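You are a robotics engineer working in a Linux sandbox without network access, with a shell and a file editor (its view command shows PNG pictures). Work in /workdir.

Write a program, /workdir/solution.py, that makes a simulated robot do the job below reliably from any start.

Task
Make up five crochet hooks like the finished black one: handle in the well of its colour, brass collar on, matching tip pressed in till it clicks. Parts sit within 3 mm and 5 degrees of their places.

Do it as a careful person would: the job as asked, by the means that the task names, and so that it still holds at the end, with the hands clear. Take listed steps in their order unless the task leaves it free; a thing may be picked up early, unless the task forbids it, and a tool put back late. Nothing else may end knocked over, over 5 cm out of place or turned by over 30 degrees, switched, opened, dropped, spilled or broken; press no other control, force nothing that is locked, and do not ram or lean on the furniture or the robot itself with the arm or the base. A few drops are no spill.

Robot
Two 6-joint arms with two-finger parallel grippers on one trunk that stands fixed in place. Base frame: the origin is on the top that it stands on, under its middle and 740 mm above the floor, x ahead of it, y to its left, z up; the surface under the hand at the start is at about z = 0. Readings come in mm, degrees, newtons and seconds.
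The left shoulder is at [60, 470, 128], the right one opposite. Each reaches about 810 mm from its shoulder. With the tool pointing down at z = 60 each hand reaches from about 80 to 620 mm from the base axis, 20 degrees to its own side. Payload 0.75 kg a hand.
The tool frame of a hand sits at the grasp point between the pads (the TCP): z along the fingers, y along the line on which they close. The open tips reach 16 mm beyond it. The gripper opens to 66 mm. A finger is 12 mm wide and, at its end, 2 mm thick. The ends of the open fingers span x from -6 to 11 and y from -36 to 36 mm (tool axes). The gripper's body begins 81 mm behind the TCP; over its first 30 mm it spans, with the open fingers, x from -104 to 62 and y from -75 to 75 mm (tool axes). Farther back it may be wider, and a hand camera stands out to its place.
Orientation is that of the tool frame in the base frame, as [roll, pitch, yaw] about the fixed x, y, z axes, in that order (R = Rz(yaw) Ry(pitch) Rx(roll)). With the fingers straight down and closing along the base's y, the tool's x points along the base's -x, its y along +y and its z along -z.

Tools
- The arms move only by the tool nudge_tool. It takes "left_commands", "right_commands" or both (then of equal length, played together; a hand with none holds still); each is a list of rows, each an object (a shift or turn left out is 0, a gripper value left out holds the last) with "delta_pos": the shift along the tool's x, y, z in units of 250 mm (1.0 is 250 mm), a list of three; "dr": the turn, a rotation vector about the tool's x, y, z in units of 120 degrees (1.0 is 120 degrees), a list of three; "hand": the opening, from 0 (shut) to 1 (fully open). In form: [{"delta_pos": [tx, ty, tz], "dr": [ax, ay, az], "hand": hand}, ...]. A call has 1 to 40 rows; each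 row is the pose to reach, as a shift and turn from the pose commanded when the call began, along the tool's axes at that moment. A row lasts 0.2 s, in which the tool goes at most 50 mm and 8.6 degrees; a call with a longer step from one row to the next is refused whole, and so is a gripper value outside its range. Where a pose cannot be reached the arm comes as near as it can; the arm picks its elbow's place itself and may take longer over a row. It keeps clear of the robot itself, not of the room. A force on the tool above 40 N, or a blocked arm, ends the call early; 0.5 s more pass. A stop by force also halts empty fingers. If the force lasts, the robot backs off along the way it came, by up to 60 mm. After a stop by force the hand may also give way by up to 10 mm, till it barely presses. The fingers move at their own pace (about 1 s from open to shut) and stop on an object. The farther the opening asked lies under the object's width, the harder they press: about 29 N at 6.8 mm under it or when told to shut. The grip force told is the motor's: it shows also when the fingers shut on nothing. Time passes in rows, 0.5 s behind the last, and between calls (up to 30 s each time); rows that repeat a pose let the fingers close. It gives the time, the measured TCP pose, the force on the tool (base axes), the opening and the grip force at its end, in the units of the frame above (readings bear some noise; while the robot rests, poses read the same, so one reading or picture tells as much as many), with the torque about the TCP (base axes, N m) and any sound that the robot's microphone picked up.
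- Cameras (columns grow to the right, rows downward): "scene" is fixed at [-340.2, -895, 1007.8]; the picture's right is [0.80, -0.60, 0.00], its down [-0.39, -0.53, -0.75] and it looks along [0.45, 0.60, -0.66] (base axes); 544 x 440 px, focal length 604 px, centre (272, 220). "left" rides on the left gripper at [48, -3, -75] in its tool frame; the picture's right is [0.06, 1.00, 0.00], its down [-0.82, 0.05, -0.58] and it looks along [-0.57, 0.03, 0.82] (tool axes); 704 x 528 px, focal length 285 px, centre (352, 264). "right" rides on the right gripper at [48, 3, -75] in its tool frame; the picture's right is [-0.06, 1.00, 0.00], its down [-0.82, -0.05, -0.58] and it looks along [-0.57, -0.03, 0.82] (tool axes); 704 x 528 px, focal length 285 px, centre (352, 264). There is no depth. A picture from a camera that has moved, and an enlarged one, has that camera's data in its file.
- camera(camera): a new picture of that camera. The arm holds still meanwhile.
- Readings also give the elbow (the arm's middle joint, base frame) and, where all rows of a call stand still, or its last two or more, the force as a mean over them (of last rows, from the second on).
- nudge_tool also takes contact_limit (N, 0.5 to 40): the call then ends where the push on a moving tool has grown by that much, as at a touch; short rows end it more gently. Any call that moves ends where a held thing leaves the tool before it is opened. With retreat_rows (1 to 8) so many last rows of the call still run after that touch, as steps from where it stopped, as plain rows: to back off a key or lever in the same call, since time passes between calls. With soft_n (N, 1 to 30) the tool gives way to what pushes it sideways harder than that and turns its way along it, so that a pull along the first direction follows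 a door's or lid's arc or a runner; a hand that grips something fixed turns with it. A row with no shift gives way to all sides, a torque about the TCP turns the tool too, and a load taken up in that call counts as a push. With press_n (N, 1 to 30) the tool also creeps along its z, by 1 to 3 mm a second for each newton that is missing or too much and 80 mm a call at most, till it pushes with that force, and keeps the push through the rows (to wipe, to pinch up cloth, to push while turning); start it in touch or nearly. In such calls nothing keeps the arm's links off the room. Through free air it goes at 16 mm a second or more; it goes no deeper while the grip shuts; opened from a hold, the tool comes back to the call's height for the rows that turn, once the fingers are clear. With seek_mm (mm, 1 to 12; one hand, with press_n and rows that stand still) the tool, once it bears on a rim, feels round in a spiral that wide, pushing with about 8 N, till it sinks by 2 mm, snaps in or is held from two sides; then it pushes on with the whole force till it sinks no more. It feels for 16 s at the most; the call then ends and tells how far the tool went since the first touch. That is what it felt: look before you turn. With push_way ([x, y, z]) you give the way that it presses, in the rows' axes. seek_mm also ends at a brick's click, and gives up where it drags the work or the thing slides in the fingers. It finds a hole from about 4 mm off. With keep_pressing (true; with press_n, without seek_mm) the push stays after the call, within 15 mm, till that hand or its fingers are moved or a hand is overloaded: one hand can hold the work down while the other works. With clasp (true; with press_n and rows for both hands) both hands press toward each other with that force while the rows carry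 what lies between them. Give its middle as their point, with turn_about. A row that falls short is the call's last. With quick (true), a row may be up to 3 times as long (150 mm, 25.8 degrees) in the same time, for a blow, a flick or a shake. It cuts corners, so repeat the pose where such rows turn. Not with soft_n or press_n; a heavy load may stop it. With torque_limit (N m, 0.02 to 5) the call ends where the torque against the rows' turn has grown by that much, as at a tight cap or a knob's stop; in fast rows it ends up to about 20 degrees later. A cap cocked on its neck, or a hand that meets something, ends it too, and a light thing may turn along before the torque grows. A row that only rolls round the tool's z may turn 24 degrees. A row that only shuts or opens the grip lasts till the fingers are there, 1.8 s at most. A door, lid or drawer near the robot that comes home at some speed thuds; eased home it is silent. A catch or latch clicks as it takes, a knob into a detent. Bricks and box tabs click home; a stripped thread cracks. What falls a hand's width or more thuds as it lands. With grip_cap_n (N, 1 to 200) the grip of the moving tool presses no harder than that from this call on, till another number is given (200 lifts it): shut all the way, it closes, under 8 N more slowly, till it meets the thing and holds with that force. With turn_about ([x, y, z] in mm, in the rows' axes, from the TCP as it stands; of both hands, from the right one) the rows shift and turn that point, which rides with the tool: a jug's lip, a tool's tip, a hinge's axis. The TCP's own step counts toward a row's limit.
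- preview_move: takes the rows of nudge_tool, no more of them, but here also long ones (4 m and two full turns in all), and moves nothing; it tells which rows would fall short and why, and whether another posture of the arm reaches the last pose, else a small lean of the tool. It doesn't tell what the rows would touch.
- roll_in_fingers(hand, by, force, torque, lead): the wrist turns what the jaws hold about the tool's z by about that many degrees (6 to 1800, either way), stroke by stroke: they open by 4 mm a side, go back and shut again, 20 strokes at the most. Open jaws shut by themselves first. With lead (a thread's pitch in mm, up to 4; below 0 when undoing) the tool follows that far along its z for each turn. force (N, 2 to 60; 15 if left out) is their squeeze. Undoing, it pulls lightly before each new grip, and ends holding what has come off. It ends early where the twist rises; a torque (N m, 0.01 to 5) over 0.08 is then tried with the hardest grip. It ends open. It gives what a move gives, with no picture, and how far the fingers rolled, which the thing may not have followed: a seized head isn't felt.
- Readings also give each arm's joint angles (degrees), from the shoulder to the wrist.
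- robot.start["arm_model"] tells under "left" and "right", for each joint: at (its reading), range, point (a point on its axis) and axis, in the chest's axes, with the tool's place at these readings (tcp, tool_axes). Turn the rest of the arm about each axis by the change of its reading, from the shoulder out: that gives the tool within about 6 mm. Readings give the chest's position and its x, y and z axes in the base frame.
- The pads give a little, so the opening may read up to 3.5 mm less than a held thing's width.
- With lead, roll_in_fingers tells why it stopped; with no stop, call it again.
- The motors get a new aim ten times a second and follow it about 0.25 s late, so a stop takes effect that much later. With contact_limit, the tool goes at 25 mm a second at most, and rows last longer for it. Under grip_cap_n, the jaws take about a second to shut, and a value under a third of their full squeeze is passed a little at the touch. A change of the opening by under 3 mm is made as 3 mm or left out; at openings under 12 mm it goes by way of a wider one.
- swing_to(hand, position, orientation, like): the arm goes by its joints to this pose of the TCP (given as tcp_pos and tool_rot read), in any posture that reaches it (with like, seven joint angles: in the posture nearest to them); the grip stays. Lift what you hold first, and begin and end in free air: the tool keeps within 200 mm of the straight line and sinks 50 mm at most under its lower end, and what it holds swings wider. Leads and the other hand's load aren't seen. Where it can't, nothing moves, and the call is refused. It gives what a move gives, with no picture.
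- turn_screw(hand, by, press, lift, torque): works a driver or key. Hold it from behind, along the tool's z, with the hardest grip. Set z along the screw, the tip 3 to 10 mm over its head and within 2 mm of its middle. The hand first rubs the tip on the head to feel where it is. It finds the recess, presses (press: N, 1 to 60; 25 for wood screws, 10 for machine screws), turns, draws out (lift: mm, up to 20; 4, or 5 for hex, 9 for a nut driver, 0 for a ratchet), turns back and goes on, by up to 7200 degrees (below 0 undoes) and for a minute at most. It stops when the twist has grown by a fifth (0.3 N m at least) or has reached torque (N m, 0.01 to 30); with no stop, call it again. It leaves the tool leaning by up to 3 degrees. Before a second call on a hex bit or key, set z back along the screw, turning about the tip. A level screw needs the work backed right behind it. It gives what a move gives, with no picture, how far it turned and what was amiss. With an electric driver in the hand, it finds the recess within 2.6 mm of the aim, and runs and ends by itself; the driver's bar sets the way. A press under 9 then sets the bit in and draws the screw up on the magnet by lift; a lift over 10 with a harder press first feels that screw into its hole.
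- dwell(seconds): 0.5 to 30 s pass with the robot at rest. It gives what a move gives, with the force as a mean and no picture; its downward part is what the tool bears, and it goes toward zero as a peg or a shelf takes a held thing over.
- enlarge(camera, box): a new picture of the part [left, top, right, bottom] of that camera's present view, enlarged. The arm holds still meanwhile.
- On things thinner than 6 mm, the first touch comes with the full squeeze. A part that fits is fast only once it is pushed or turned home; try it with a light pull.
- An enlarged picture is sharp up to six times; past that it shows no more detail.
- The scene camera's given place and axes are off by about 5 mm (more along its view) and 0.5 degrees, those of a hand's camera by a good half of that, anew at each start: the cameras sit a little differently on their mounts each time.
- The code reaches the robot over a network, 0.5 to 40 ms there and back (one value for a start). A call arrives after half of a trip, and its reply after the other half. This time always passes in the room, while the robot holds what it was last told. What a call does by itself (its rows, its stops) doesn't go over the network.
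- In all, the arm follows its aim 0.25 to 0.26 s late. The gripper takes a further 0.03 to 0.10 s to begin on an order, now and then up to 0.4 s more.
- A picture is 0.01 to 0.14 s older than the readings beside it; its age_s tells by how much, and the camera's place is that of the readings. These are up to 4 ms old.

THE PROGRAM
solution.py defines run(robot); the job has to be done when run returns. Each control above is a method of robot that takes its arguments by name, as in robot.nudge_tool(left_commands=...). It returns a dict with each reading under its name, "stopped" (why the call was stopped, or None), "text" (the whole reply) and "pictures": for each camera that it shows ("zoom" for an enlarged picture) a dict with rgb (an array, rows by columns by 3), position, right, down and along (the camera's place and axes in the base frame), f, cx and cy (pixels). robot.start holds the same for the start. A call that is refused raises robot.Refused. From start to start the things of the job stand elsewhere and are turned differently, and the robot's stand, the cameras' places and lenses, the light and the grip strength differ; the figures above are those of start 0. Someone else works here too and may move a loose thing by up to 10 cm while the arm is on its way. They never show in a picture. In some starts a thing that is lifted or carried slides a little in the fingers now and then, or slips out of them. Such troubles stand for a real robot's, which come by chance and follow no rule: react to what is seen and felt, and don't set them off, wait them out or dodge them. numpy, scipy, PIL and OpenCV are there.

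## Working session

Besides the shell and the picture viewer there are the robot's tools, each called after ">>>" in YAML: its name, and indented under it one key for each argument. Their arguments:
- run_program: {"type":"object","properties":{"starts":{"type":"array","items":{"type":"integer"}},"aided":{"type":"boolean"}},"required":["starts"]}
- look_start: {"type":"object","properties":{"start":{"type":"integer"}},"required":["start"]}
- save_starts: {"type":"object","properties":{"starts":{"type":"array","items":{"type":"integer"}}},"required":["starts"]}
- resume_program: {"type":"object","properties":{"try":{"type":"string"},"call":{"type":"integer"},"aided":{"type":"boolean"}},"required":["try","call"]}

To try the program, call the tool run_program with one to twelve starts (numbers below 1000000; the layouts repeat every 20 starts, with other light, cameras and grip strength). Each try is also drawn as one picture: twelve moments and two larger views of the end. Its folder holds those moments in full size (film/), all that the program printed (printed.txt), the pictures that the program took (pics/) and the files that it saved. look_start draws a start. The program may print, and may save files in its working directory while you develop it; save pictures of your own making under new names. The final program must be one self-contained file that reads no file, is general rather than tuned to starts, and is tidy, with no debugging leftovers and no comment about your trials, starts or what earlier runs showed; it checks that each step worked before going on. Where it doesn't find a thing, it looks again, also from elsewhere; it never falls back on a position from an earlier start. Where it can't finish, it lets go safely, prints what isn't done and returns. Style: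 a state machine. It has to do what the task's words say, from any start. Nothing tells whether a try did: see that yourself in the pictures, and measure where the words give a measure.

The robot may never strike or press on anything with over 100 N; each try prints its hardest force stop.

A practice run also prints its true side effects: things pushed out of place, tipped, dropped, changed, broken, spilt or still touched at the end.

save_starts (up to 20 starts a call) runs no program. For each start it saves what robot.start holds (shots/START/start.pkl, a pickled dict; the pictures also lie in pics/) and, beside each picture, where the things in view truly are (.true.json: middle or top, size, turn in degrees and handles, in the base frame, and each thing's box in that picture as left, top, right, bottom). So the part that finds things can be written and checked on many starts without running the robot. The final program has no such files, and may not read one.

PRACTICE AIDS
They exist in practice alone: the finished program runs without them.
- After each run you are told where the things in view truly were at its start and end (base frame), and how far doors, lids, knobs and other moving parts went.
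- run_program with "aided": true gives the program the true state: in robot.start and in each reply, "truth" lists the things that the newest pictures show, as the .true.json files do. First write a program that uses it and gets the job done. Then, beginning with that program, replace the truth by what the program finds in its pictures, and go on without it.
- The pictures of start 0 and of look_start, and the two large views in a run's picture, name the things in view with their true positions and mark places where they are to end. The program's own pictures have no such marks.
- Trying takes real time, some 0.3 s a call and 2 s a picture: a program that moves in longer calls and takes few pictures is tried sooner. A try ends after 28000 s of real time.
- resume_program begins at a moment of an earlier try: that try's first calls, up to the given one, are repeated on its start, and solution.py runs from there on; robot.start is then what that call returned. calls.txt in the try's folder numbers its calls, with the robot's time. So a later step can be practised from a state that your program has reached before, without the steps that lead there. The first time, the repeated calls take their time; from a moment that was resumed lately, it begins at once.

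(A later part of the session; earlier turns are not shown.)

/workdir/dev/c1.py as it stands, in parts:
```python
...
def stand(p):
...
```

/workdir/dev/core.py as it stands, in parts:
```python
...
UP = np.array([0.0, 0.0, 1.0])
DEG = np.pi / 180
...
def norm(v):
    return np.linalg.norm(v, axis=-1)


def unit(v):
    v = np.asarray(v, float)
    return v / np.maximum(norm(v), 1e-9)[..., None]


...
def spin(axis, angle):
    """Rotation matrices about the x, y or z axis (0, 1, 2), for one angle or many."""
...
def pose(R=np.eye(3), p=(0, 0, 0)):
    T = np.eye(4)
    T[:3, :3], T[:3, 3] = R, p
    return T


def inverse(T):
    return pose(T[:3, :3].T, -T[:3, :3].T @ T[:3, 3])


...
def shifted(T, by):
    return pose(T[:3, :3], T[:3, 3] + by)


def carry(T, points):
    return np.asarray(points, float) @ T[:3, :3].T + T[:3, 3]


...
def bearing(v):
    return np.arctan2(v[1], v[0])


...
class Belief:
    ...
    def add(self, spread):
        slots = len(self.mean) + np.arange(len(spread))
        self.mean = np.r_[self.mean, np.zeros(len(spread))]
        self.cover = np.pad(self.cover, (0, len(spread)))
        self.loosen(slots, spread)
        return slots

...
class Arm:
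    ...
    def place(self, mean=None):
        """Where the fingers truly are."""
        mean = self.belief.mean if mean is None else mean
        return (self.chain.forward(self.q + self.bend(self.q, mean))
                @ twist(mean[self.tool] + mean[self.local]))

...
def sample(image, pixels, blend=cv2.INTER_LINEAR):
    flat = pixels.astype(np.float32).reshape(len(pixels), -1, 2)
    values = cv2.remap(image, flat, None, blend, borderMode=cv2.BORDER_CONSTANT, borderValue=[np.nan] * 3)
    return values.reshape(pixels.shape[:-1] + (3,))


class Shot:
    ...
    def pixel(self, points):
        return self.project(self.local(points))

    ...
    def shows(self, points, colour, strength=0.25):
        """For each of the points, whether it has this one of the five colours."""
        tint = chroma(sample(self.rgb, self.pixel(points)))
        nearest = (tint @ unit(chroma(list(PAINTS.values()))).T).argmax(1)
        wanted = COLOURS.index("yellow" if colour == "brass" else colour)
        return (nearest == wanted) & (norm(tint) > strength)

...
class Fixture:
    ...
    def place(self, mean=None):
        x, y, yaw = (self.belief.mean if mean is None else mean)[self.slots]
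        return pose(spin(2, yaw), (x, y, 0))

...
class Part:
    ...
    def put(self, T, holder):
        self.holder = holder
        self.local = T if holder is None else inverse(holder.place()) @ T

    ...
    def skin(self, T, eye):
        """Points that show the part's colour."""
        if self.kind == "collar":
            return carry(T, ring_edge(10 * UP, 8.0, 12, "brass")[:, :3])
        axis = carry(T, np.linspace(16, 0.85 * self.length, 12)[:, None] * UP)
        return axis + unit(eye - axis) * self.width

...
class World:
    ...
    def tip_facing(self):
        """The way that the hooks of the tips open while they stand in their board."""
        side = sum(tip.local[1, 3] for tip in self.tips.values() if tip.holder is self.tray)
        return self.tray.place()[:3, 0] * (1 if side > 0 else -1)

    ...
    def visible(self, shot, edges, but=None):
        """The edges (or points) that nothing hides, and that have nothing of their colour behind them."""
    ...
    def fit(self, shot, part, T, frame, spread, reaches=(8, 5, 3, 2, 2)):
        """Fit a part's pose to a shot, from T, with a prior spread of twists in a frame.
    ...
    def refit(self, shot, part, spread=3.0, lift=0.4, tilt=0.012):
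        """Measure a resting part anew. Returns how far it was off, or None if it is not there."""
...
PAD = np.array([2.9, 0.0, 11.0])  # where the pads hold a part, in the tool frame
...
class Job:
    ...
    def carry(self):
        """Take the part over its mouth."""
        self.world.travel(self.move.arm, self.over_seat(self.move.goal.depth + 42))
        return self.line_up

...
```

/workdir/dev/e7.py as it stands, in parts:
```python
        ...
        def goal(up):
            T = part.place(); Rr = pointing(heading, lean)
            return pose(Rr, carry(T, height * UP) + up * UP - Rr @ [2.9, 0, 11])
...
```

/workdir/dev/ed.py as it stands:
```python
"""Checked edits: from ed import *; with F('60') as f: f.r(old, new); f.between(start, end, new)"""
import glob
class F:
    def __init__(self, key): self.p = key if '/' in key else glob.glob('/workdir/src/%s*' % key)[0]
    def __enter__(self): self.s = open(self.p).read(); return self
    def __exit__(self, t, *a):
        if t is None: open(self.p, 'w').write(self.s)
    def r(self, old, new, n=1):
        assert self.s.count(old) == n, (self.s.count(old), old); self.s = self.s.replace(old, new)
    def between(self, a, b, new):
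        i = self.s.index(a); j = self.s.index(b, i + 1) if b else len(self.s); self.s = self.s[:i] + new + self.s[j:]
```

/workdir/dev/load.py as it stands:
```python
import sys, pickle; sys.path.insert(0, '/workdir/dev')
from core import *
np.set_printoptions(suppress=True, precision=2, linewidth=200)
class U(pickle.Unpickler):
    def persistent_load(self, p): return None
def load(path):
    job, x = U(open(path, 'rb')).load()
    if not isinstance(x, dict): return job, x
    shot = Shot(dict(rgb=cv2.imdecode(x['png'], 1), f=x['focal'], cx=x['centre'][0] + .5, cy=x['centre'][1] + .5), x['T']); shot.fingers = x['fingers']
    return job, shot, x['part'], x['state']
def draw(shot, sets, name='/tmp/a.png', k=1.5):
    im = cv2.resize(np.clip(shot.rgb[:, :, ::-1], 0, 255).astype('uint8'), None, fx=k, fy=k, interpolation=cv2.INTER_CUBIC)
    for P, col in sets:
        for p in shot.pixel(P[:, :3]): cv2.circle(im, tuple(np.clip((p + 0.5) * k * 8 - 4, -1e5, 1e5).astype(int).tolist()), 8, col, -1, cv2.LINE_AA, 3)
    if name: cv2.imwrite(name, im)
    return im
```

```bash
cd /workdir/dev; cat > h3.py <<'E'
from load import *
import sys
d='/workdir/runs/'+sys.argv[1]
tr=pickle.load(open(d+'/truth.pkl','rb'))
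print(tr[0][1][0])
a,b=int(sys.argv[2]),int(sys.argv[3])
for n,t in tr:
    if a<=n<=b or n<12: print(n,[(np.round(it['centre']).astype(int).tolist(),round(it['yaw']),round(it.get('tilt',0))) for it in t if it['name']=='hook tip'])
E
grep -n "STATE.*green tip" ../runs/023_start5/log.txt; python3 h3.py 023_start5 480 540 | cut -c1-260 | awk '!s[substr($0,4)]++' | head -40
```

```text
1037:   STATE approach ('right', 'green tip') call 554
1049:   STATE take ('right', 'green tip') call 566
1055:   STATE carry ('right', 'green tip') call 570
1058:   STATE line_up ('right', 'green tip') call 572
1071:   STATE enter ('right', 'green tip') call 579
1083:   STATE insert ('right', 'green tip') call 586
1094:   STATE press ('right', 'green tip') call 591
1103:   STATE release ('right', 'green tip') call 595
1107:   STATE check ('right', 'green tip') call 598
1111:   STATE choose ('right', 'green tip') call 600
{'name': 'hook stand', 'centre': [321.0, -259.0, 20.0], 'size': [300.0, 80.0, 39.0], 'yaw': 151.0, 'tilt': 0, 'foot_top_z': [0.0, 39.0]}
1 [([316, -528, 46], -100, 0), ([364, -572, 46], -100, 0), ([304, -597, 46], -100, 0), ([328, -459, 46], -100, 0), ([376, -503, 46], -100, 0)]
10 [([316, -528, 46], -100, 0), ([364, -572, 46], -100, 0), ([304, -597, 46], -100, 0), ([328, -459, 46], -100, 0), ([376, -503, 46], -100, 0)]
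480 [([315, -528, 46], -99, 0), ([363, -571, 46], -99, 0), ([303, -597, 46], -99, 0), ([326, -459, 46], -100, 0), ([251, -235, 159], 150, 2)]
481 [([315, -528, 46], -99, 0), ([363, -571, 46], -99, 0), ([303, -597, 46], -99, 0), ([326, -459, 46], -100, 0), ([251, -235, 153], 150, 1)]
482 [([315, -528, 46], -99, 0), ([363, -571, 46], -99, 0), ([303, -597, 46], -99, 0), ([326, -459, 46], -100, 0), ([252, -235, 152], 150, 1)]
483 [([315, -528, 46], -99, 0), ([363, -571, 46], -99, 0), ([303, -597, 46], -99, 0), ([326, -459, 46], -100, 0), ([253, -233, 152], 150, 1)]
484 [([315, -528, 46], -99, 0), ([363, -571, 46], -99, 0), ([303, -597, 46], -99, 0), ([326, -459, 46], -100, 0), ([252, -234, 152], 150, 1)]
485 [([315, -528, 46], -99, 0), ([363, -571, 46], -99, 0), ([303, -597, 46], -99, 0), ([326, -459, 46], -100, 0), ([252, -234, 151], 150, 1)]
486 [([315, -528, 46], -99, 0), ([363, -571, 46], -99, 0), ([303, -597, 46], -99, 0), ([326, -459, 46], -100, 0), ([253, -235, 149], 150, 1)]
488 [([315, -528, 46], -99, 0), ([363, -571, 46], -99, 0), ([303, -597, 46], -99, 0), ([326, -459, 46], -100, 0), ([254, -234, 148], 150, 1)]
489 [([315, -528, 46], -99, 0), ([363, -571, 46], -99, 0), ([303, -597, 46], -99, 0), ([326, -459, 46], -100, 0), ([252, -236, 146], 150, 0)]
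490 [([315, -528, 46], -99, 0), ([363, -571, 46], -99, 0), ([303, -597, 46], -99, 0), ([326, -459, 46], -100, 0), ([253, -235, 146], 150, 1)]
492 [([315, -528, 46], -99, 0), ([363, -571, 46], -99, 0), ([303, -597, 46], -99, 0), ([326, -459, 46], -100, 0), ([253, -234, 145], 150, 1)]
494 [([315, -528, 46], -99, 0), ([363, -571, 46], -99, 0), ([303, -597, 46], -99, 0), ([326, -459, 46], -100, 0), ([253, -235, 144], 150, 0)]
495 [([315, -528, 46], -99, 0), ([363, -571, 46], -99, 0), ([303, -597, 46], -99, 0), ([326, -459, 46], -100, 0), ([253, -235, 143], 150, 1)]
496 [([315, -528, 46], -99, 0), ([363, -571, 46], -99, 0), ([303, -597, 46], -99, 0), ([326, -459, 46], -100, 0), ([253, -235, 140], 150, 0)]
498 [([315, -528, 46], -99, 0), ([363, -571, 46], -99, 0), ([303, -597, 46], -99, 0), ([326, -459, 46], -100, 0), ([252, -234, 140], 150, 1)]
514 [([314, -528, 46], -99, 0), ([363, -571, 46], -99, 0), ([303, -597, 46], -99, 0), ([325, -459, 76], -100, 1), ([252, -234, 140], 150, 1)]
517 [([314, -528, 46], -99, 0), ([363, -571, 46], -99, 0), ([303, -597, 46], -99, 0), ([299, -268, 184], 157, 2), ([252, -234, 140], 150, 1)]
518 [([314, -528, 46], -99, 0), ([363, -571, 46], -99, 0), ([303, -597, 46], -99, 0), ([292, -259, 189], 151, 1), ([252, -234, 140], 150, 1)]
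521 [([314, -528, 46], -99, 0), ([363, -571, 46], -99, 0), ([303, -597, 46], -99, 0), ([292, -258, 173], 151, 2), ([252, -234, 140], 150, 1)]
524 [([314, -528, 46], -99, 0), ([363, -571, 46], -99, 0), ([303, -597, 46], -99, 0), ([293, -258, 158], 150, 2), ([252, -234, 140], 150, 1)]
526 [([314, -528, 46], -99, 0), ([363, -571, 46], -99, 0), ([303, -597, 46], -99, 0), ([293, -258, 153], 151, 1), ([252, -234, 140], 150, 1)]
529 [([314, -528, 46], -99, 0), ([363, -571, 46], -99, 0), ([303, -597, 46], -99, 0), ([294, -258, 152], 150, 1), ([252, -234, 140], 150, 1)]
530 [([314, -528, 46], -99, 0), ([363, -571, 46], -99, 0), ([303, -597, 46], -99, 0), ([294, -258, 150], 150, 1), ([252, -234, 140], 150, 1)]
531 [([314, -528, 46], -99, 0), ([363, -571, 46], -99, 0), ([303, -597, 46], -99, 0), ([294, -258, 149], 150, 1), ([252, -234, 140], 150, 1)]
532 [([314, -528, 46], -99, 0), ([363, -571, 46], -99, 0), ([303, -597, 46], -99, 0), ([295, -258, 149], 150, 1), ([252, -234, 140], 150, 1)]
533 [([314, -528, 46], -99, 0), ([363, -571, 46], -99, 0), ([303, -597, 46], -99, 0), ([294, -259, 157], 150, 0), ([252, -234, 140], 150, 1)]
534 [([314, -528, 46], -99, 0), ([363, -571, 46], -99, 0), ([303, -597, 46], -99, 0), ([296, -258, 155], 151, 0), ([252, -234, 140], 150, 1)]
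535 [([314, -528, 46], -99, 0), ([363, -571, 46], -99, 0), ([303, -597, 46], -99, 0), ([295, -258, 154], 151, 0), ([252, -234, 140], 150, 1)]
536 [([314, -528, 46], -99, 0), ([363, -571, 46], -99, 0), ([303, -597, 46], -99, 0), ([295, -257, 152], 151, 0), ([252, -234, 140], 150, 1)]
537 [([314, -528, 46], -99, 0), ([363, -571, 46], -99, 0), ([303, -597, 46], -99, 0), ([295, -257, 150], 151, 1), ([252, -234, 140], 150, 0)]
538 [([314, -528, 46], -99, 0), ([363, -571, 46], -99, 0), ([303, -597, 46], -99, 0), ([296, -257, 149], 151, 1), ([252, -234, 140], 150, 0)]
539 [([314, -528, 46], -99, 0), ([363, -571, 46], -99, 0), ([303, -597, 46], -99, 0), ([296, -257, 148], 151, 1), ([252, -234, 140], 150, 0)]
```

```bash
cd /workdir/dev; cat > h3.py <<'E'
from load import *
import sys
d='/workdir/runs/'+sys.argv[1]
tr=pickle.load(open(d+'/truth.pkl','rb'))
a,b=int(sys.argv[2]),int(sys.argv[3]); last=set()
for n,t in tr:
    cur={(tuple(np.round(it['centre']).astype(int).tolist()),round(it['yaw']),round(it.get('tilt',0))) for it in t if it['name']==sys.argv[4]}
    if a<=n<=b and cur-last: print(n,cur-last)
    last=cur
E
python3 h3.py 023_start5 556 604 "hook tip" | cut -c1-130; sed -n 1037,1058p ../runs/023_start5/log.txt | cut -c1-200
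```

```text
568 {((302, -597, 76), -99, 1)}
571 {((364, -402, 172), -170, 1)}
572 {((334, -284, 190), 178, 2)}
575 {((336, -282, 173), 178, 2)}
578 {((335, -282, 159), 178, 2)}
580 {((334, -281, 152), 178, 2)}
581 {((335, -282, 151), 178, 2)}
582 {((336, -282, 153), 178, 2)}
583 {((335, -282, 154), 178, 2)}
584 {((335, -281, 152), 178, 2)}
585 {((337, -280, 149), 178, 2)}
586 {((336, -281, 148), 178, 2)}
587 {((337, -281, 148), 178, 2)}
588 {((337, -282, 146), 178, 1)}
590 {((337, -281, 146), 178, 1)}
591 {((337, -281, 145), 178, 1)}
592 {((336, -282, 144), 178, 1)}
594 {((337, -281, 143), 179, 1)}
595 {((336, -282, 140), 180, 1)}
597 {((336, -281, 140), 180, 0)}
   STATE approach ('right', 'green tip') call 554
   travel right 657.24 [17.31 35.84]
    mv r t 739.2 n 22 at [ 298.41 -605.24  136.07] lag [ 0.08  1.34  0.04 -0.12  0.23  0.24] F [10.4 -5.5  1.1] w 25.6 0.1   
   fix right tip board False 1.0 8.71 [ 298.98 -534.21    1.39]
   fit v0558.jpg green tip share 0.98 41 bias -0.07 [ 0.31  1.08 -0.06] [ 0.3  -0.67  0.  ]
    mv r t 741.3 n 7 at [ 298.24 -603.88  110.08] lag [ 0.24 -0.23  0.07 -0.66  0.19  0.83] F [ 0.3 -0.8  6.1] w 25.6 0.0   
   fix right tip board False 1.0 1.12 [ 298.78 -534.25    1.39]
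   fit v0561.jpg green tip share 0.98 44 bias 0.12 [-0.31 -0.27  0.05] [ 0.05 -0.32 -0.  ]
    mv r t 744.2 n 11 at [ 298.01 -604.24   54.64] lag [-0.17 -0.39  0.22 -0.05 -0.07 -0.29] F [-0.4 -1.3  5.9] w 25.6 0.1   
   fit v0564.jpg green tip share 0.98 50 bias 0.07 [-0.23  0.43 -0.08] [ 0.04 -0.23  0.  ]
    mv r t 745.9 n 5 at [ 299.39 -601.81   48.39] lag [ 0.14 -0.37  0.17 -0.1   0.01  0.25] F [-0.4 -1.4  6.1] w 25.6 0.1   
    mv r t 747.2 n 4 at [ 298.25 -602.63   46.37] lag [ 0.09 -0.16  0.27  0.12 -0.14 -0.25] F [-2.3  2.3  2.2] w 25.6 0.0   
   STATE take ('right', 'green tip') call 566
    mv r t 749.0 n 4 at [ 298.17 -602.65   45.98] lag [ 0.14 -0.1   0.29  0.01 -0.19 -0.03] F [-1.7  2.4  4.5] w 6.8 20.5   
    mv r t 751.3 n 9 at [ 297.1  -602.83   75.97] lag [ 0.09  1.52  0.79 -0.13 -0.33  0.21] F [ 2.8 -0.2 -7.6] w 6.8 20.6   
   fix right tip board False 1.0 1.4 [ 298.71 -534.26    1.39]
   fit v0570.jpg green tip share 1.0 28 bias 0.01 [-0.63 -0.11  0.33] [-0.49  0.28 -0.  ]
   held green tip [ 2.24 -0.12  9.9 ] [ 0.01  0.01 -1.  ]
   STATE carry ('right', 'green tip') call 570
   travel right 661.27 [20.08 33.9 ]
    mv r t 758.5 n 29 at [ 331.17 -293.89  190.1 ] lag [-0.3  -0.15  1.06 -0.01 -0.18 -0.28] F [-9.  -5.5 -4.6] w 6.8 20.8   
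   STATE line_up ('right', 'green tip') call 572
```

```bash
cd /workdir/dev; grep -n "plan right .* tip" ../runs/023_start5/log.txt; python3 - <<'E'
from load import *
import glob
for f in sorted(glob.glob('/workdir/runs/023_start5/j0[56]*.pkl')):
    job,st=load(f); m=job.move
    if m.part.kind!='tip' or st=='choose': continue
    T=m.arm.place(); print(f[-9:],st,m.part,'hand heading %.0f'%(bearing(-T[:3,0])/DEG),'take %.0f'%(m.heading/DEG),'set %.0f'%((m.setting+bearing(job.world.stand.place()[:,0]))/DEG),'facing %.0f'%(bearing(job.world.tip_facing())/DEG),m.arm.q/DEG)
E
```

```text
873:   plan right purple tip purple 1.98 0.0 34.45 135.0
948:   plan right blue tip blue 1.75 0.0 34.47 135.0
1036:   plan right green tip green 1.83 0.0 34.57 135.0
1112:   plan right yellow tip yellow 1.41 0.0 19.59 120.0
1184:   plan right red tip red 1.26 0.0 19.62 120.0
j0516.pkl carry blue tip hand heading 34 take 34 set 285 facing -100 [ -0.05   1.91 119.56   5.12  57.92 -32.46]
j0538.pkl insert blue tip hand heading -75 take 34 set 285 facing -100 [ 39.97   4.51 101.35   4.93  73.27 116.63]
j0570.pkl carry green tip hand heading 34 take 35 set 285 facing -100 [-29.99   4.1  117.5    4.42  58.41 -62.59]
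j0586.pkl insert green tip hand heading -75 take 35 set 285 facing -100 [ 31.38   6.22  99.72   6.38  70.84 107.82]
j0615.pkl carry yellow tip hand heading 20 take 20 set 270 facing -100 [-20.94  11.11 109.32   4.77  58.81 -39.17]
j0634.pkl insert yellow tip hand heading -90 take 20 set 270 facing -100 [ 24.53  10.61  94.36   5.72  72.15 116.01]
j0661.pkl carry red tip hand heading 20 take 20 set 270 facing -100 [-14.97   1.54 120.32   4.53  58.16 -32.84]
j0691.pkl insert red tip hand heading -91 take 20 set 270 facing -100 [ 18.54  15.33  88.82   5.45  72.25 111.02]
```

```bash
cd /workdir/dev; sed -n 107,135p ../runs/023_start5/log.txt | cut -c1-170; python3 h3.py 023_start5 0 30 "hook handle" | cut -c1-230; python3 - <<'E'
from load import *
import glob
for d in sorted(glob.glob('/workdir/runs/023_start*')):
    tr=pickle.load(open(d+'/truth.pkl','rb')); seen={}
    for n,t in tr:
        for it in t:
            if 'board' in it['name'] or 'stand' in it['name']:
                c=np.r_[it['centre'][:2],it['yaw']]
                if it['name'] in seen and norm(c-seen[it['name']])>2.5: print(d[-7:],n,it['name'],seen[it['name']],c); seen[it['name']]=c
                seen.setdefault(it['name'],c)
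E
```

```text
   STATE choose None call 12
   plan right green handle green 0.87 12.0 60.0 255.0
   STATE approach ('right', 'green handle') call 12
   travel right 424.82 [72.9  46.65]
    mv r t 39.3 n 19 at [261.34  38.69 155.08] lag [-0.12  0.39  0.36 -0.09  0.49 -0.13] F [ -4.7 -12.1  -1.9] w 34.9 0.1   
   fix right handle board False 1.0 0.3 [324.27  82.81   1.21]
   fit v0014.jpg green handle share 0.36 53 bias -0.35 [-3.11  1.14 -0.24] [ 0.91  0.61 -0.  ]
   fit v0014.jpg green handle share 0.89 57 bias 0.01 [ 0.23  0.3  -0.1 ] [ 0.14 -0.24 -0.  ]
   fit v0014.jpg green handle share 0.33 73 bias -1.59 [-0.68 -1.03 -0.19] [-0.05 -0.03 -0.  ]
   found green handle [261.05  42.29   5.9 ] [1.44]
   TROUBLE the green handle is not where it was
   STATE recover ('right', 'green handle') call 14
   STATE choose ('right', 'green handle') call 14
   plan right green handle green 1.18 12.0 60.0 255.0
   STATE approach ('right', 'green handle') call 14
   travel right 49.02 [33.   36.42]
    mv r t 43.3 n 4 at [260.66  42.33 159.12] lag [-0.06  0.22  0.95 -0.17 -0.34 -0.1 ] F [ -7.4 -20.4  -6.1] w 34.9 0.0   
   fix right handle board False 1.0 0.44 [324.22  82.76   1.22]
   fit v0016.jpg green handle share 0.93 56 bias -0.05 [-0.03 -0.13 -0.13] [ 0.02 -0.12  0.  ]
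    mv r t 45.4 n 7 at [260.8   43.65 134.61] lag [ 0.17  0.38 -0.19 -0.16  0.14 -0.12] F [0.5 3.8 5. ] w 34.9 0.1   
   fix right handle board False 1.0 0.07 [324.13  82.62   1.22]
   fit v0018.jpg green handle share 0.95 58 bias -0.01 [ 0.04  0.12 -0.17] [ 0.03 -0.06  0.  ]
    mv r t 47.8 n 9 at [260.23  42.33 102.91] lag [ 0.08  0.12  0.22  0.09 -0.1  -0.23] F [0.9 3.2 4.6] w 34.9 0.0   
   fix right handle board False 1.0 0.75 [324.08  82.62   1.22]
   fit v0020.jpg green handle share 0.93 61 bias -0.04 [-0.02  0.05 -0.44] [ 0.03  0.04 -0.  ]
    mv r t 49.5 n 5 at [262.5   42.98  94.84] lag [ 0.06  0.48  0.25 -0.13  0.2   0.2 ] F [ -5.2 -11.5   1.1] w 34.9 0.0   
    mv r t 50.8 n 4 at [261.73  44.07  94.6 ] lag [ 0.03  0.49  0.29 -0.13 -0.08  0.07] F [-2.2 -5.8  1. ] w 34.9 0.0   
    mv r t 52.2 n 4 at [260.83  43.53  93.87] lag [ 0.01  0.53  0.34  0.13 -0.43  0.07] F [0.5 1.  2.4] w 34.9 0.0   
   STATE take ('right', 'green handle') call 23
1 {((302, 161, 57), -110, 0), ((356, 45, 57), -110, 0), ((261, 48, 57), -110, 0), ((281, 104, 57), -110, 0), ((376, 102, 57), -110, 0)}
25 {((260, 45, 83), -110, 0)}
28 {((335, -283, 127), -125, 1)}
```

```bash
cd /workdir/dev; cat > h4.py <<'E'
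import re,glob,sys
import numpy as np
# in-hand changes found by the loose fits before any contact
for d in sorted(glob.glob('/workdir/runs/%s_start*'%sys.argv[1])):
    out=[];st=None
    for l in open(d+'/log.txt'):
        m=re.search(r"STATE (\w+) \('(\w+)', '(\w+) (\w+)'\) call (\d+)",l)
        if m:
            st=m[1]; name=m[3]+' '+m[4]; call=m[5]
            if st=='take': touched=False
            if st=='enter': touched=True
        elif st in('take','line_up') and not touched and l.strip().startswith('fit') and name in l:
            a=[np.array(x.split(),float) for x in re.findall(r'\[(.*?)\]',l)]
            if np.abs(a[0]).max()>1.8 or np.abs(a[1]).max()>2.5: out.append('%s@%s %s%s%s'%(name,call,st[0],a[0].round(1),a[1].round(0)))
    print(d.split('_')[-1],*out,sep='\n    ')
E
python3 h4.py 023; python3 h4.py 022;  python3 h4.py 021
```

```text
start11
start13
    blue handle@142 t[1.9 0.1 0.3][ 0.  0. -0.]
start14
start15
start5
    brass collar@255 t[ 0.3 -0.2  6.8][1. 1. 0.]
    brass collar@287 t[-0.4 -0.1  2.5][-0.  0. -0.]
start6
start7
start8
    red handle@104 l[ 0.  -0.   2.5][ 0. -0.  0.]
start4
start4
```

```bash
cd /workdir/dev; cat > h5.py <<'E'
from load import *
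import sys
tiles=[]
for a in sys.argv[1:]:
    job,shot,part,st=load('/workdir/runs/%s.pkl'%a)
    p=shot.pixel(carry(part.place(),50*UP))
    im=cv2.getRectSubPix(shot.rgb,(130,330),tuple(map(float,p)))
    im=255*(im/255)**0.7
    tiles.append(cv2.resize(im[:,:,::-1].astype('uint8'),None,fx=2,fy=2,interpolation=cv2.INTER_CUBIC))
cv2.imwrite('/tmp/a.png',np.hstack(tiles))
E
ls ../runs/023_start5/s05[5-8]* ../runs/023_start5/s06[0-2]* | xargs -n1 basename | tr '\n' ' '; python3 h5.py 023_start5/s0564 023_start5/s0570 023_start5/s0574 023_start5/s0577 023_start5/s0615
```

```text
s0553.pkl s0554.pkl s0557.pkl s0558.pkl s0560.pkl s0561.pkl s0563.pkl s0564.pkl s0569.pkl s0570.pkl s0573.pkl s0574.pkl s0576.pkl s0577.pkl s0579.pkl s0600.pkl s0603.pkl s0604.pkl s0606.pkl s0607.pkl s0609.pkl s0610.pkl s0614.pkl s0615.pkl s0618.pkl s0619.pkl s0622.pkl s0623.pkl s0625.pkl 
```

View /tmp/a.png

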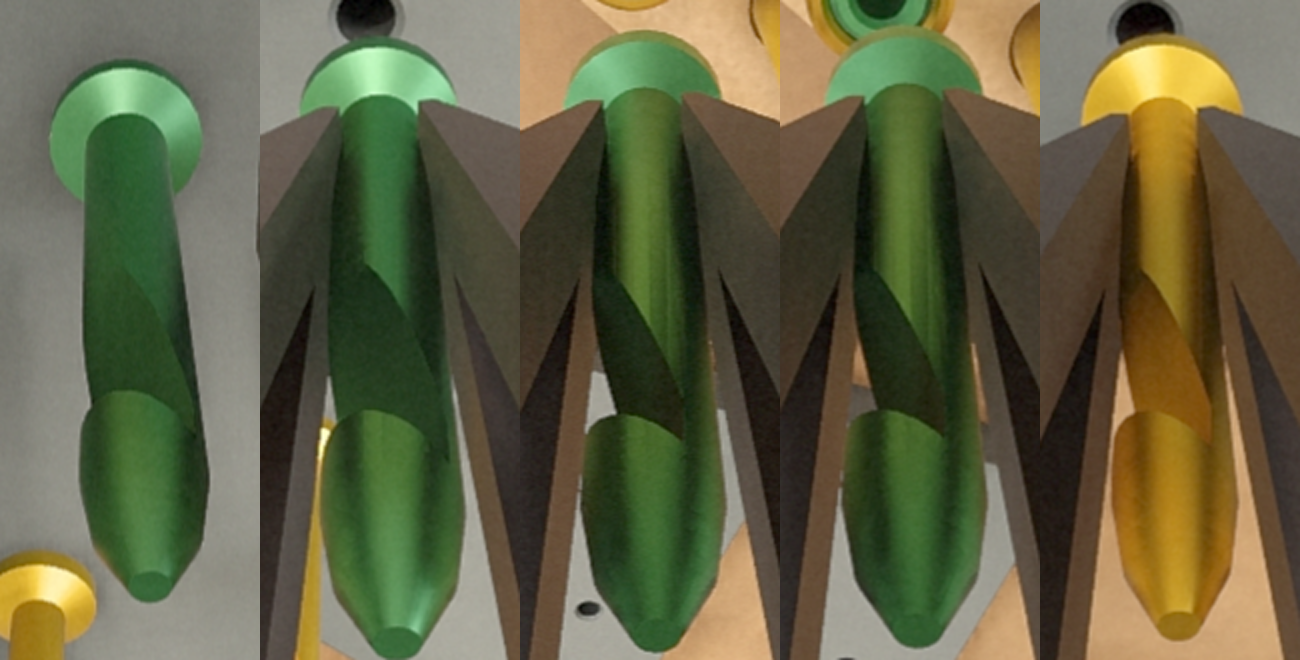

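```bash
cd /workdir/dev; cat > h6.py <<'E'
from load import *
import glob,sys,re
res={}
for d in sorted(glob.glob('/workdir/runs/023_start*')):
    st=None
    for l in open(d+'/log.txt'):
        m=re.search(r"STATE (\w+)",l)
        if m: st=m[1]
        m=re.search(r"fit v(\d+)",l)
        if m and st=='check':
            st=None
            job,shot,part,_=load(d+'/s%s.pkl'%m[1]); w=job.world
            def test(p,T):
                F,share,n=w.fit(shot,p,T,T,[.8,.8,.3,.012,.012,.001],(6,4,3,2)); pts=w.visible(shot,p.skin(F,shot.eye),but=p)
                return share,n,shot.shows(pts,p.colour,0.12).mean() if len(pts) else -1
            T=part.place()
            res.setdefault(part.kind+' 0',[]).append(test(part,T))
            res.setdefault(part.kind+' +4.5',[]).append(test(part,shifted(T,4.5*UP)))
            if part.kind=='handle' and job.move.goal.colour:
                res.setdefault('no collar',[]).append(test(w.collars[0],shifted(T,90*UP)))
            if part.kind=='collar':
                res.setdefault('no tip',[]).append(test(w.tips[job.move.goal.colour],shifted(T,.5*UP)))
for k,v in res.items():
    v=np.array(v); print(k,len(v),'share',np.percentile(v[:,0],[0,10,50,90,100]),'n',np.percentile(v[:,1],[0,50]),'col',np.percentile(v[:,2],[0,10,50,90,100]))
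E
python3 h6.py
```

```text
handle 0 43 share [0.8  0.87 0.92 0.98 1.  ] n [44. 51.] col [0.75 0.92 1.   1.   1.  ]
handle +4.5 43 share [0.32 0.39 0.47 0.61 0.76] n [19. 26.] col [0.91 0.93 1.   1.   1.  ]
no collar 36 share [0.   0.04 0.12 0.31 0.36] n [0.  4.5] col [0.22 0.4  0.62 0.92 1.  ]
collar 0 33 share [0.55 0.66 0.84 0.95 1.  ] n [22. 34.] col [1. 1. 1. 1. 1.]
collar +4.5 33 share [0.24 0.29 0.44 0.55 0.62] n [11. 20.] col [0.75 0.77 1.   1.   1.  ]
no tip 33 share [0.04 0.09 0.18 0.24 0.31] n [1. 6.] col [0. 0. 0. 1. 1.]
tip 0 29 share [0.25 0.81 0.91 0.97 1.  ] n [ 6. 20.] col [0.   0.   0.86 1.   1.  ]
tip +4.5 29 share [0.43 0.61 0.79 0.91 1.  ] n [10. 18.] col [0.   0.   0.86 1.   1.  ]
```

```bash
cd /workdir/dev; cat > h7.py <<'E'
from load import *
import glob,sys,re
out=[]
for d in sorted(glob.glob('/workdir/runs/023_start*')):
    tr=pickle.load(open(d+'/truth.pkl','rb')); st=None
    for l in open(d+'/log.txt'):
        m=re.search(r"STATE (\w+) \('\w+', '(\w+) (\w+)'",l)
        if m: st=m[1]; kind=m[3]
        m=re.search(r"fit v(\d+).jpg (\w+) tip",l)
        if m and st in('approach','take','line_up') and kind=='tip' and not (out and out[-1]['f'].endswith(m[1]+'.pkl')):
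            f=d+'/s%s.pkl'%m[1]; job,shot,part,_=load(f); w=job.world
            if shot.focal<400: continue
            part=job.move.part
            if st=='approach': w.refit(shot,part)
            else: part.put(w.fit(shot,part,part.place(),job.move.arm.place()@pose(p=PAD),np.array([2,.5,2,.01,.04,.01]),(20,12,7,4,3))[0],job.move.arm)
            T=part.place(); c=carry(T,38.5*UP)
            t=[x for n,x in tr if n<=int(m[1])][-1]
            its=[i for i in t if i['name']=='hook tip' and norm(np.array(i['centre'])-c)<15]
            if not its: continue
            out.append(dict(f=f,st=st,T=T,yaw=its[0]['yaw']*DEG,colour=part.colour))
pickle.dump(out,open('/tmp/tips.pkl','wb')); print(len(out))
E
python3 h7.py; cat > h8.py <<'E'
from load import *
S=pickle.load(open('/tmp/tips.pkl','rb')); tiles=[]; seen=set()
for s in S:
    if s['st']!='take': continue
    job,shot,_,_=load(s['f']); part=job.move.part; T=s['T']
    T=T@pose(spin(2,s['yaw']-bearing(T[:3,0])))
    v=bearing(carry(inverse(T),shot.eye))/DEG
    key=(s['colour'],int(v//60))
    if key in seen: continue
    seen.add(key); print(s['f'][-22:],s['colour'],'view %.0f'%v)
    ph=np.arange(-180,180,1.5)*DEG; z=np.arange(36,72,0.125)
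    P=np.stack(np.broadcast_arrays(part.width/2*np.cos(ph)[None],part.width/2*np.sin(ph)[None],z[:,None]),-1)
    im=sample(shot.rgb,shot.pixel(carry(T,P)))
    im[:,np.cos(ph-v*DEG)<0.1]=0
    im=(255*(np.nan_to_num(im)/255)**0.6).astype('uint8')[::-1,:,::-1].copy()
    for zz in range(40,72,5): im[int((72-zz)*8),:8]=255
    im[:6,120]=255; im[:6,60]=255; im[:6,180]=255
    tiles.append(im)
tiles=tiles[:15]
while len(tiles)%5: tiles.append(tiles[0]*0)
cv2.imwrite('/tmp/a.png',np.vstack([np.hstack(tiles[i:i+5]) for i in range(0,len(tiles),5)]))
E
python3 h8.py
```

```text
215
/023_start13/s0688.pkl purple view -48
/023_start13/s0728.pkl blue view -47
/023_start13/s0799.pkl green view -64
/023_start13/s0840.pkl yellow view -65
/023_start13/s0891.pkl red view -65
/023_start14/s0473.pkl purple view -140
/023_start14/s0519.pkl blue view -126
/023_start15/s0382.pkl purple view -120
/023_start15/s0708.pkl green view -59
/023_start15/s0746.pkl yellow view -59
/023_start15/s0803.pkl red view -59
s/023_start7/s0432.pkl purple view 42
s/023_start7/s0471.pkl blue view 44
```

View /tmp/a.png

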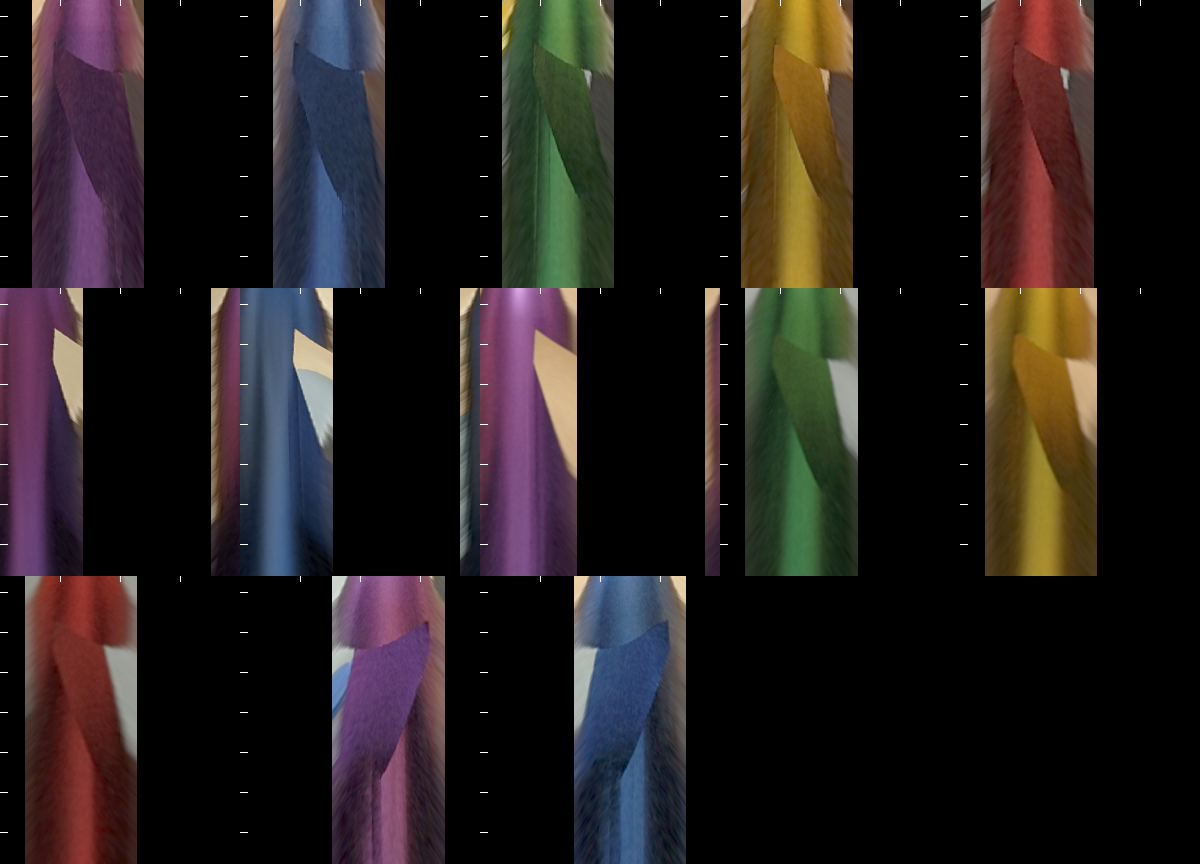

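```bash
cd /workdir/dev; cat > h9.py <<'E'
from load import *
S=pickle.load(open('/tmp/tips.pkl','rb'))
D=[]
for s in S[::1]:
    job,shot,_,_=load(s['f']); part=job.move.part; T=s['T']
    T=T@pose(spin(2,s['yaw']-bearing(T[:3,0])))
    shot.rgb=shot.rgb.astype('uint8')
    D.append((shot,part.width/2,T,s['st'],s['f']))
def outline(ramp=62.5,k=15.1,lip=66.5,k2=3.2,floor=97):
    f=floor*DEG; a=np.linspace(0.3,f,14); u=np.cos(a)-np.cos(f)
    half=np.r_[np.c_[a,ramp-k*u],np.c_[[f]*2,np.linspace(ramp,lip,4)[1:3]],np.c_[a,lip-k2*u][::-2]]
    return half
def scores(shot,r,T,half,turns,lifts,gap=0.3,cap=0.25):
    d=np.gradient(half*[r,1],axis=0); n=unit(d[:,::-1]*[1,-1])/[r,1]
    sides=np.array([half+gap*n,half-gap*n]); sides=np.concatenate([sides,sides*[-1,1]],1)   # 2,N,2
    ang=sides[:,:,None,None,0]+turns[:,None]; z=sides[:,:,None,None,1]+lifts
    P=np.stack(np.broadcast_arrays(r*np.cos(ang),r*np.sin(ang),z),-1)
    eye=carry(inverse(T),shot.eye)
    tone=np.log(sample(shot.rgb.astype('float32'),shot.pixel(carry(T,P)))+12)
    facing=np.clip(4*np.cos(ang[0]-bearing(eye))-1,0,1)
    return (np.nan_to_num(norm(tone[0]-tone[1])).clip(0,cap)*facing).sum(0)/cap
turns=np.arange(-180,180,1.5)*DEG; lifts=np.arange(-1,1.1,0.5)
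def ev(show=False,gap=0.3,cap=0.25,**k):
    half=outline(**k); out=[]
    for shot,r,T,st,f in D:
        sc=scores(shot,r,T,half,turns,lifts,gap,cap); i,j=np.unravel_index(sc.argmax(),sc.shape)
        far=np.abs((turns-turns[i]+np.pi)%(2*np.pi)-np.pi)>12*DEG
        out.append((bearing(carry(inverse(T),shot.eye))/DEG,turns[i]/DEG,lifts[j],sc.max(),sc[far].max(),st=='approach'))
    o=np.array(out); ok=np.abs(o[:,1])<12
    print(k,gap,cap,'ok %d/%d'%(ok.sum(),len(o)),'err %.1f +- %.1f'%((o[ok,1]*np.sign(o[ok,0])).mean(),(o[ok,1]*np.sign(o[ok,0])).std()),'lift %.2f'%o[ok,2].mean(),'score %.1f'%o[ok,3].mean(),'margin %.1f'%(o[ok,3]-o[ok,4]).mean())
    if show: print(o[~ok]); print(np.percentile(o[ok,3],[0,5,50]),np.percentile(o[ok,3]/o[ok,4],[0,5,25,50]))
    return o
if __name__=='__main__':
    ev(True)
    for k in (dict(ramp=62),dict(ramp=63),dict(k=14.5),dict(k=15.8),dict(lip=66),dict(lip=67),dict(k2=2.7),dict(k2=3.7),dict(floor=95),dict(floor=99)): ev(**k)
    ev(gap=0.2); ev(gap=0.45); ev(cap=0.12); ev(cap=0.4)
E
time python3 h9.py
```

```text
Traceback (most recent call last):
  File "/workdir/dev/h9.py", line 34, in <module>
    ev(True)
    ~~^^^^^^
  File "/workdir/dev/h9.py", line 26, in ev
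    sc=scores(shot,r,T,half,turns,lifts,gap,cap); i,j=np.unravel_index(sc.argmax(),sc.shape)
  File "/workdir/dev/h9.py", line 19, in scores
    tone=np.log(sample(shot.rgb.astype('float32'),shot.pixel(carry(T,P)))+12)
                ~~~~~~^^^^^^^^^^^^^^^^^^^^^^^^^^^^^^^^^^^^^^^^^^^^^^^^^^^
  File "/workdir/dev/core.py", line 478, in sample
    values = cv2.remap(image, flat, None, blend, borderMode=cv2.BORDER_CONSTANT, borderValue=[np.nan] * 3)
cv2.error: OpenCV(4.12.0) /io/opencv/modules/imgproc/src/imgwarp.cpp:1713: error: (-215:Assertion failed) dst.cols < SHRT_MAX && dst.rows < SHRT_MAX && src.cols < SHRT_MAX && src.rows < SHRT_MAX in function 'remap'


real	0m3.998s
user	0m3.651s
sys	0m0.471s
```

```bash
cd /workdir/dev; sed -i "s/tone=np.log(sample(shot.rgb.astype('float32'),shot.pixel(carry(T,P)))+12)/im=shot.rgb.astype('float32'); tone=np.array([np.log(sample(im,shot.pixel(carry(T,p)))+12) for p in P])/" h9.py; time python3 h9.py
```

```text
{} 0.3 0.25 ok 140/215 err 5.2 +- 2.5 lift 0.41 score 20.9 margin 3.6
[[ -64.15  -16.5     0.5    23.11   22.24    0.  ]
 [ -64.71  -12.      1.     23.05   22.1     1.  ]
 [ -65.31  -69.      0.     23.01   23.      0.  ]
 [ -64.62  -15.      1.     22.3    21.99    0.  ]
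 [ -65.23  -66.      1.     23.05   23.02    0.  ]
 [ -65.17  -16.5     1.     23.07   23.07    0.  ]
 [ -65.2   -18.      1.     23.4    23.1     0.  ]
 [ -64.39 -105.      0.5    23.18   22.9     0.  ]
 [ -64.6   -64.5     0.5    23.23   23.18    0.  ]
 [ -64.69 -109.5     0.5    23.85   23.42    0.  ]
 [ -80.45  -79.5    -1.     23.22   22.66    0.  ]
 [ -81.07  -79.5     0.     24.13   23.1     0.  ]
 [ -81.17  -76.5     0.     23.57   23.26    0.  ]
 [ -80.99  -76.5    -1.     23.53   23.      0.  ]
 [ -81.13  -75.     -1.     23.44   23.39    0.  ]
 [ -80.84  -69.      0.5    23.45   23.      0.  ]
 [-138.22 -145.5     0.     16.71   15.92    1.  ]
 [-140.04 -141.      1.     16.15   15.46    0.  ]
 [-139.88 -135.      0.     17.78   16.18    0.  ]
 [-139.87 -135.      1.     17.27   16.28    0.  ]
 [-124.77 -123.      0.5    17.4    15.88    1.  ]
 [-125.9   -85.5    -0.5    19.3    18.3     0.  ]
 [-125.33  -84.     -1.     18.1    17.36    0.  ]
 [-125.01  -79.5     1.     18.33   17.38    0.  ]
 [-125.78  -84.     -0.5    18.42   17.28    0.  ]
 [-125.25  -85.5    -1.     18.26   17.24    0.  ]
 [-125.29  -84.     -1.     18.82   17.45    0.  ]
 [ -66.17  -12.      0.5    23.01   22.64    0.  ]
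 [ -65.79  -27.      1.     23.82   23.      0.  ]
 [ -67.37  -13.5     0.5    23.02   22.54    0.  ]
 [-119.62 -123.      1.     17.43   16.17    0.  ]
 [-121.07 -121.5     0.     18.15   15.46    0.  ]
 [-121.81 -121.5     0.     16.96   15.69    0.  ]
 [-121.5  -121.5     0.5    17.1    15.91    0.  ]
 [-121.17 -126.      0.5    18.38   15.67    0.  ]
 [-121.4  -123.      0.5    17.91   16.11    0.  ]
 [-121.23 -126.      1.     16.91   15.59    0.  ]
 [-121.54 -123.      0.5    16.8    15.55    0.  ]
 [-122.13 -126.      0.5    17.16   15.78    0.  ]
 [-119.86 -118.5     0.     17.3    16.16    1.  ]
 [-121.68  -81.      1.     18.22   17.93    0.  ]
 [-120.6  -124.5     1.     17.68   16.53    0.  ]
 [-121.2  -121.5     0.     16.93   16.65    0.  ]
 [-120.53 -126.      1.     17.17   16.78    0.  ]
 [-120.74 -124.5     1.     17.42   16.93    0.  ]
 [-120.56 -159.      1.     17.19   16.2     0.  ]
 [-121.32 -162.      1.     16.51   16.1     0.  ]
 [-120.83 -159.      1.     17.04   16.5     0.  ]
 [-120.63 -159.      1.     17.35   17.09    0.  ]
 [-121.17 -121.5     0.5    17.21   16.7     0.  ]
 [-121.45 -126.      0.5    16.99   16.36    0.  ]
 [-121.43 -160.5     1.     16.76   16.13    0.  ]
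 [ -58.43  -13.5     0.     23.     21.63    0.  ]
 [ -58.86  -19.5     0.5    23.16   22.76    0.  ]
 [ -58.87  -16.5     0.5    24.14   22.96    0.  ]
 [ -58.92  -16.5     1.     24.13   22.97    0.  ]
 [ -58.2   -15.      0.5    24.11   23.34    0.  ]
 [ -57.94  -15.      0.5    23.59   21.95    0.  ]
 [ -47.89  -12.      0.5    24.01   19.21    0.  ]
 [ -74.61  -31.5     1.     22.93   22.48    0.  ]
 [ -62.48  -15.      0.5    22.97   22.97    0.  ]
 [ -62.36  -13.5     0.5    23.18   22.49    0.  ]
 [ -63.03  -16.5     0.5    22.69   22.56    0.  ]
 [ -62.58  -19.5     1.     23.51   22.7     0.  ]
 [ -62.85  -16.5     0.5    23.79   22.73    0.  ]
 [ -62.94  -18.      1.     23.56   22.69    0.  ]
 [ -49.09  -12.      0.5    23.5    22.38    0.  ]
 [ -48.65  -43.5     1.     22.89   22.85    0.  ]
 [ -64.96  -19.5     1.     22.76   22.23    0.  ]
 [ -64.86  -66.     -0.5    23.07   22.83    0.  ]
 [ -64.55  -16.5     1.     23.42   23.15    0.  ]
 [ -64.83  -19.5     1.     22.82   22.64    0.  ]
 [ -62.83  -51.     -0.5    22.96   22.81    0.  ]
 [ -62.54  -49.5     0.5    23.44   23.      0.  ]
 [ -63.02  -16.5     1.     23.8    23.37    0.  ]]
[11.28 14.9  22.01] [1.   1.03 1.11 1.21]
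{'ramp': 62} 0.3 0.25 ok 147/215 err 4.1 +- 2.9 lift 0.41 score 21.0 margin 3.5
{'ramp': 63} 0.3 0.25 ok 134/215 err 6.0 +- 2.6 lift 0.34 score 20.7 margin 3.4
{'k': 14.5} 0.3 0.25 ok 134/215 err 5.8 +- 2.6 lift 0.35 score 20.6 margin 3.5
{'k': 15.8} 0.3 0.25 ok 147/215 err 4.2 +- 2.9 lift 0.42 score 21.1 margin 3.5
{'lip': 66} 0.3 0.25 ok 143/215 err 5.4 +- 2.7 lift 0.71 score 20.6 margin 3.4
{'lip': 67} 0.3 0.25 ok 143/215 err 4.2 +- 2.8 lift -0.02 score 21.1 margin 3.7
{'k2': 2.7} 0.3 0.25 ok 151/215 err 4.1 +- 2.8 lift 0.07 score 21.0 margin 3.5
{'k2': 3.7} 0.3 0.25 ok 136/215 err 5.6 +- 2.8 lift 0.62 score 20.7 margin 3.6
{'floor': 95} 0.3 0.25 ok 130/215 err 6.8 +- 2.3 lift 0.35 score 21.2 margin 3.7
{'floor': 99} 0.3 0.25 ok 159/215 err 2.9 +- 2.8 lift 0.44 score 20.9 margin 3.2
{} 0.2 0.25 ok 175/215 err 4.7 +- 2.2 lift 0.35 score 19.7 margin 3.8
{} 0.45 0.25 ok 122/215 err 5.0 +- 3.7 lift 0.40 score 21.6 margin 2.6
{} 0.3 0.12 ok 91/215 err 6.0 +- 3.1 lift 0.50 score 23.7 margin 1.5
{} 0.3 0.4 ok 192/215 err 4.8 +- 2.5 lift 0.37 score 18.5 margin 4.0
real	1m6.296s
user	0m52.030s
sys	0m14.447s
```

```bash
cd /workdir/dev; python3 - <<'E'
from ed import *
with F('/workdir/dev/h9.py') as f:
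    f.r("sides=np.array([half+gap*n,half-gap*n])","sides=np.array([half+k*gap*n for k in (-3,-1,1,3)])")
    f.r("norm(tone[0]-tone[1])","np.minimum(norm(tone[2]-tone[1]),norm(tone[2]-tone[1])-norm(tone[3]-tone[2])/2-norm(tone[1]-tone[0])/2)")
    f.r("ramp=62.5,k=15.1,lip=66.5,k2=3.2,floor=97","ramp=62.5,k=15.1,lip=67,k2=3.2,floor=100")
    f.r("gap=0.3,cap=0.25,**k","gap=0.2,cap=0.25,**k")
    f.r("S[::1]","S[::2]")
    f.between("    for k in (dict",None,"""    for k in (dict(ramp=62),dict(ramp=63),dict(k=14.5),dict(k=15.8),dict(lip=66.5),dict(lip=67.5),dict(k2=2.7),dict(k2=3.7),dict(floor=98),dict(floor=102)): ev(**k)
    ev(gap=0.15); ev(gap=0.3); ev(cap=0.12); ev(cap=0.4)
""")
E
time python3 h9.py
```

```text
{} 0.2 0.25 ok 106/108 err -0.6 +- 2.0 lift -0.13 score 14.6 margin 6.4
[[ -61.98 -111.     -1.      4.9     3.78    1.  ]
 [  43.99   12.      0.      6.17    5.29    1.  ]]
[ 6.17  8.28 15.3 ] [1.06 1.31 1.55 1.78]
{'ramp': 62} 0.2 0.25 ok 106/108 err -2.0 +- 2.5 lift -0.07 score 13.8 margin 5.4
{'ramp': 63} 0.2 0.25 ok 108/108 err 1.0 +- 1.8 lift -0.11 score 14.5 margin 6.3
{'k': 14.5} 0.2 0.25 ok 106/108 err 0.6 +- 1.8 lift -0.14 score 14.5 margin 6.2
{'k': 15.8} 0.2 0.25 ok 106/108 err -1.2 +- 2.3 lift 0.04 score 13.6 margin 5.2
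{'lip': 66.5} 0.2 0.25 ok 107/108 err 0.9 +- 1.9 lift 0.34 score 14.5 margin 6.4
{'lip': 67.5} 0.2 0.25 ok 106/108 err -1.5 +- 2.5 lift -0.46 score 13.9 margin 5.5
{'k2': 2.7} 0.2 0.25 ok 106/108 err -1.3 +- 2.5 lift -0.38 score 13.7 margin 5.4
{'k2': 3.7} 0.2 0.25 ok 106/108 err 0.6 +- 2.1 lift 0.17 score 14.5 margin 6.1
{'floor': 98} 0.2 0.25 ok 106/108 err 1.5 +- 1.9 lift -0.15 score 14.8 margin 6.4
{'floor': 102} 0.2 0.25 ok 107/108 err -2.4 +- 2.2 lift -0.08 score 14.2 margin 6.0
{} 0.15 0.25 ok 107/108 err -0.7 +- 1.8 lift -0.14 score 13.3 margin 6.1
{} 0.3 0.25 ok 107/108 err 0.1 +- 2.0 lift -0.07 score 15.8 margin 5.9
{} 0.2 0.12 ok 104/108 err -0.4 +- 1.9 lift -0.12 score 16.7 margin 5.1
{} 0.2 0.4 ok 106/108 err -0.5 +- 1.6 lift -0.15 score 13.0 margin 6.6
real	1m3.561s
user	0m55.438s
sys	0m8.207s
```

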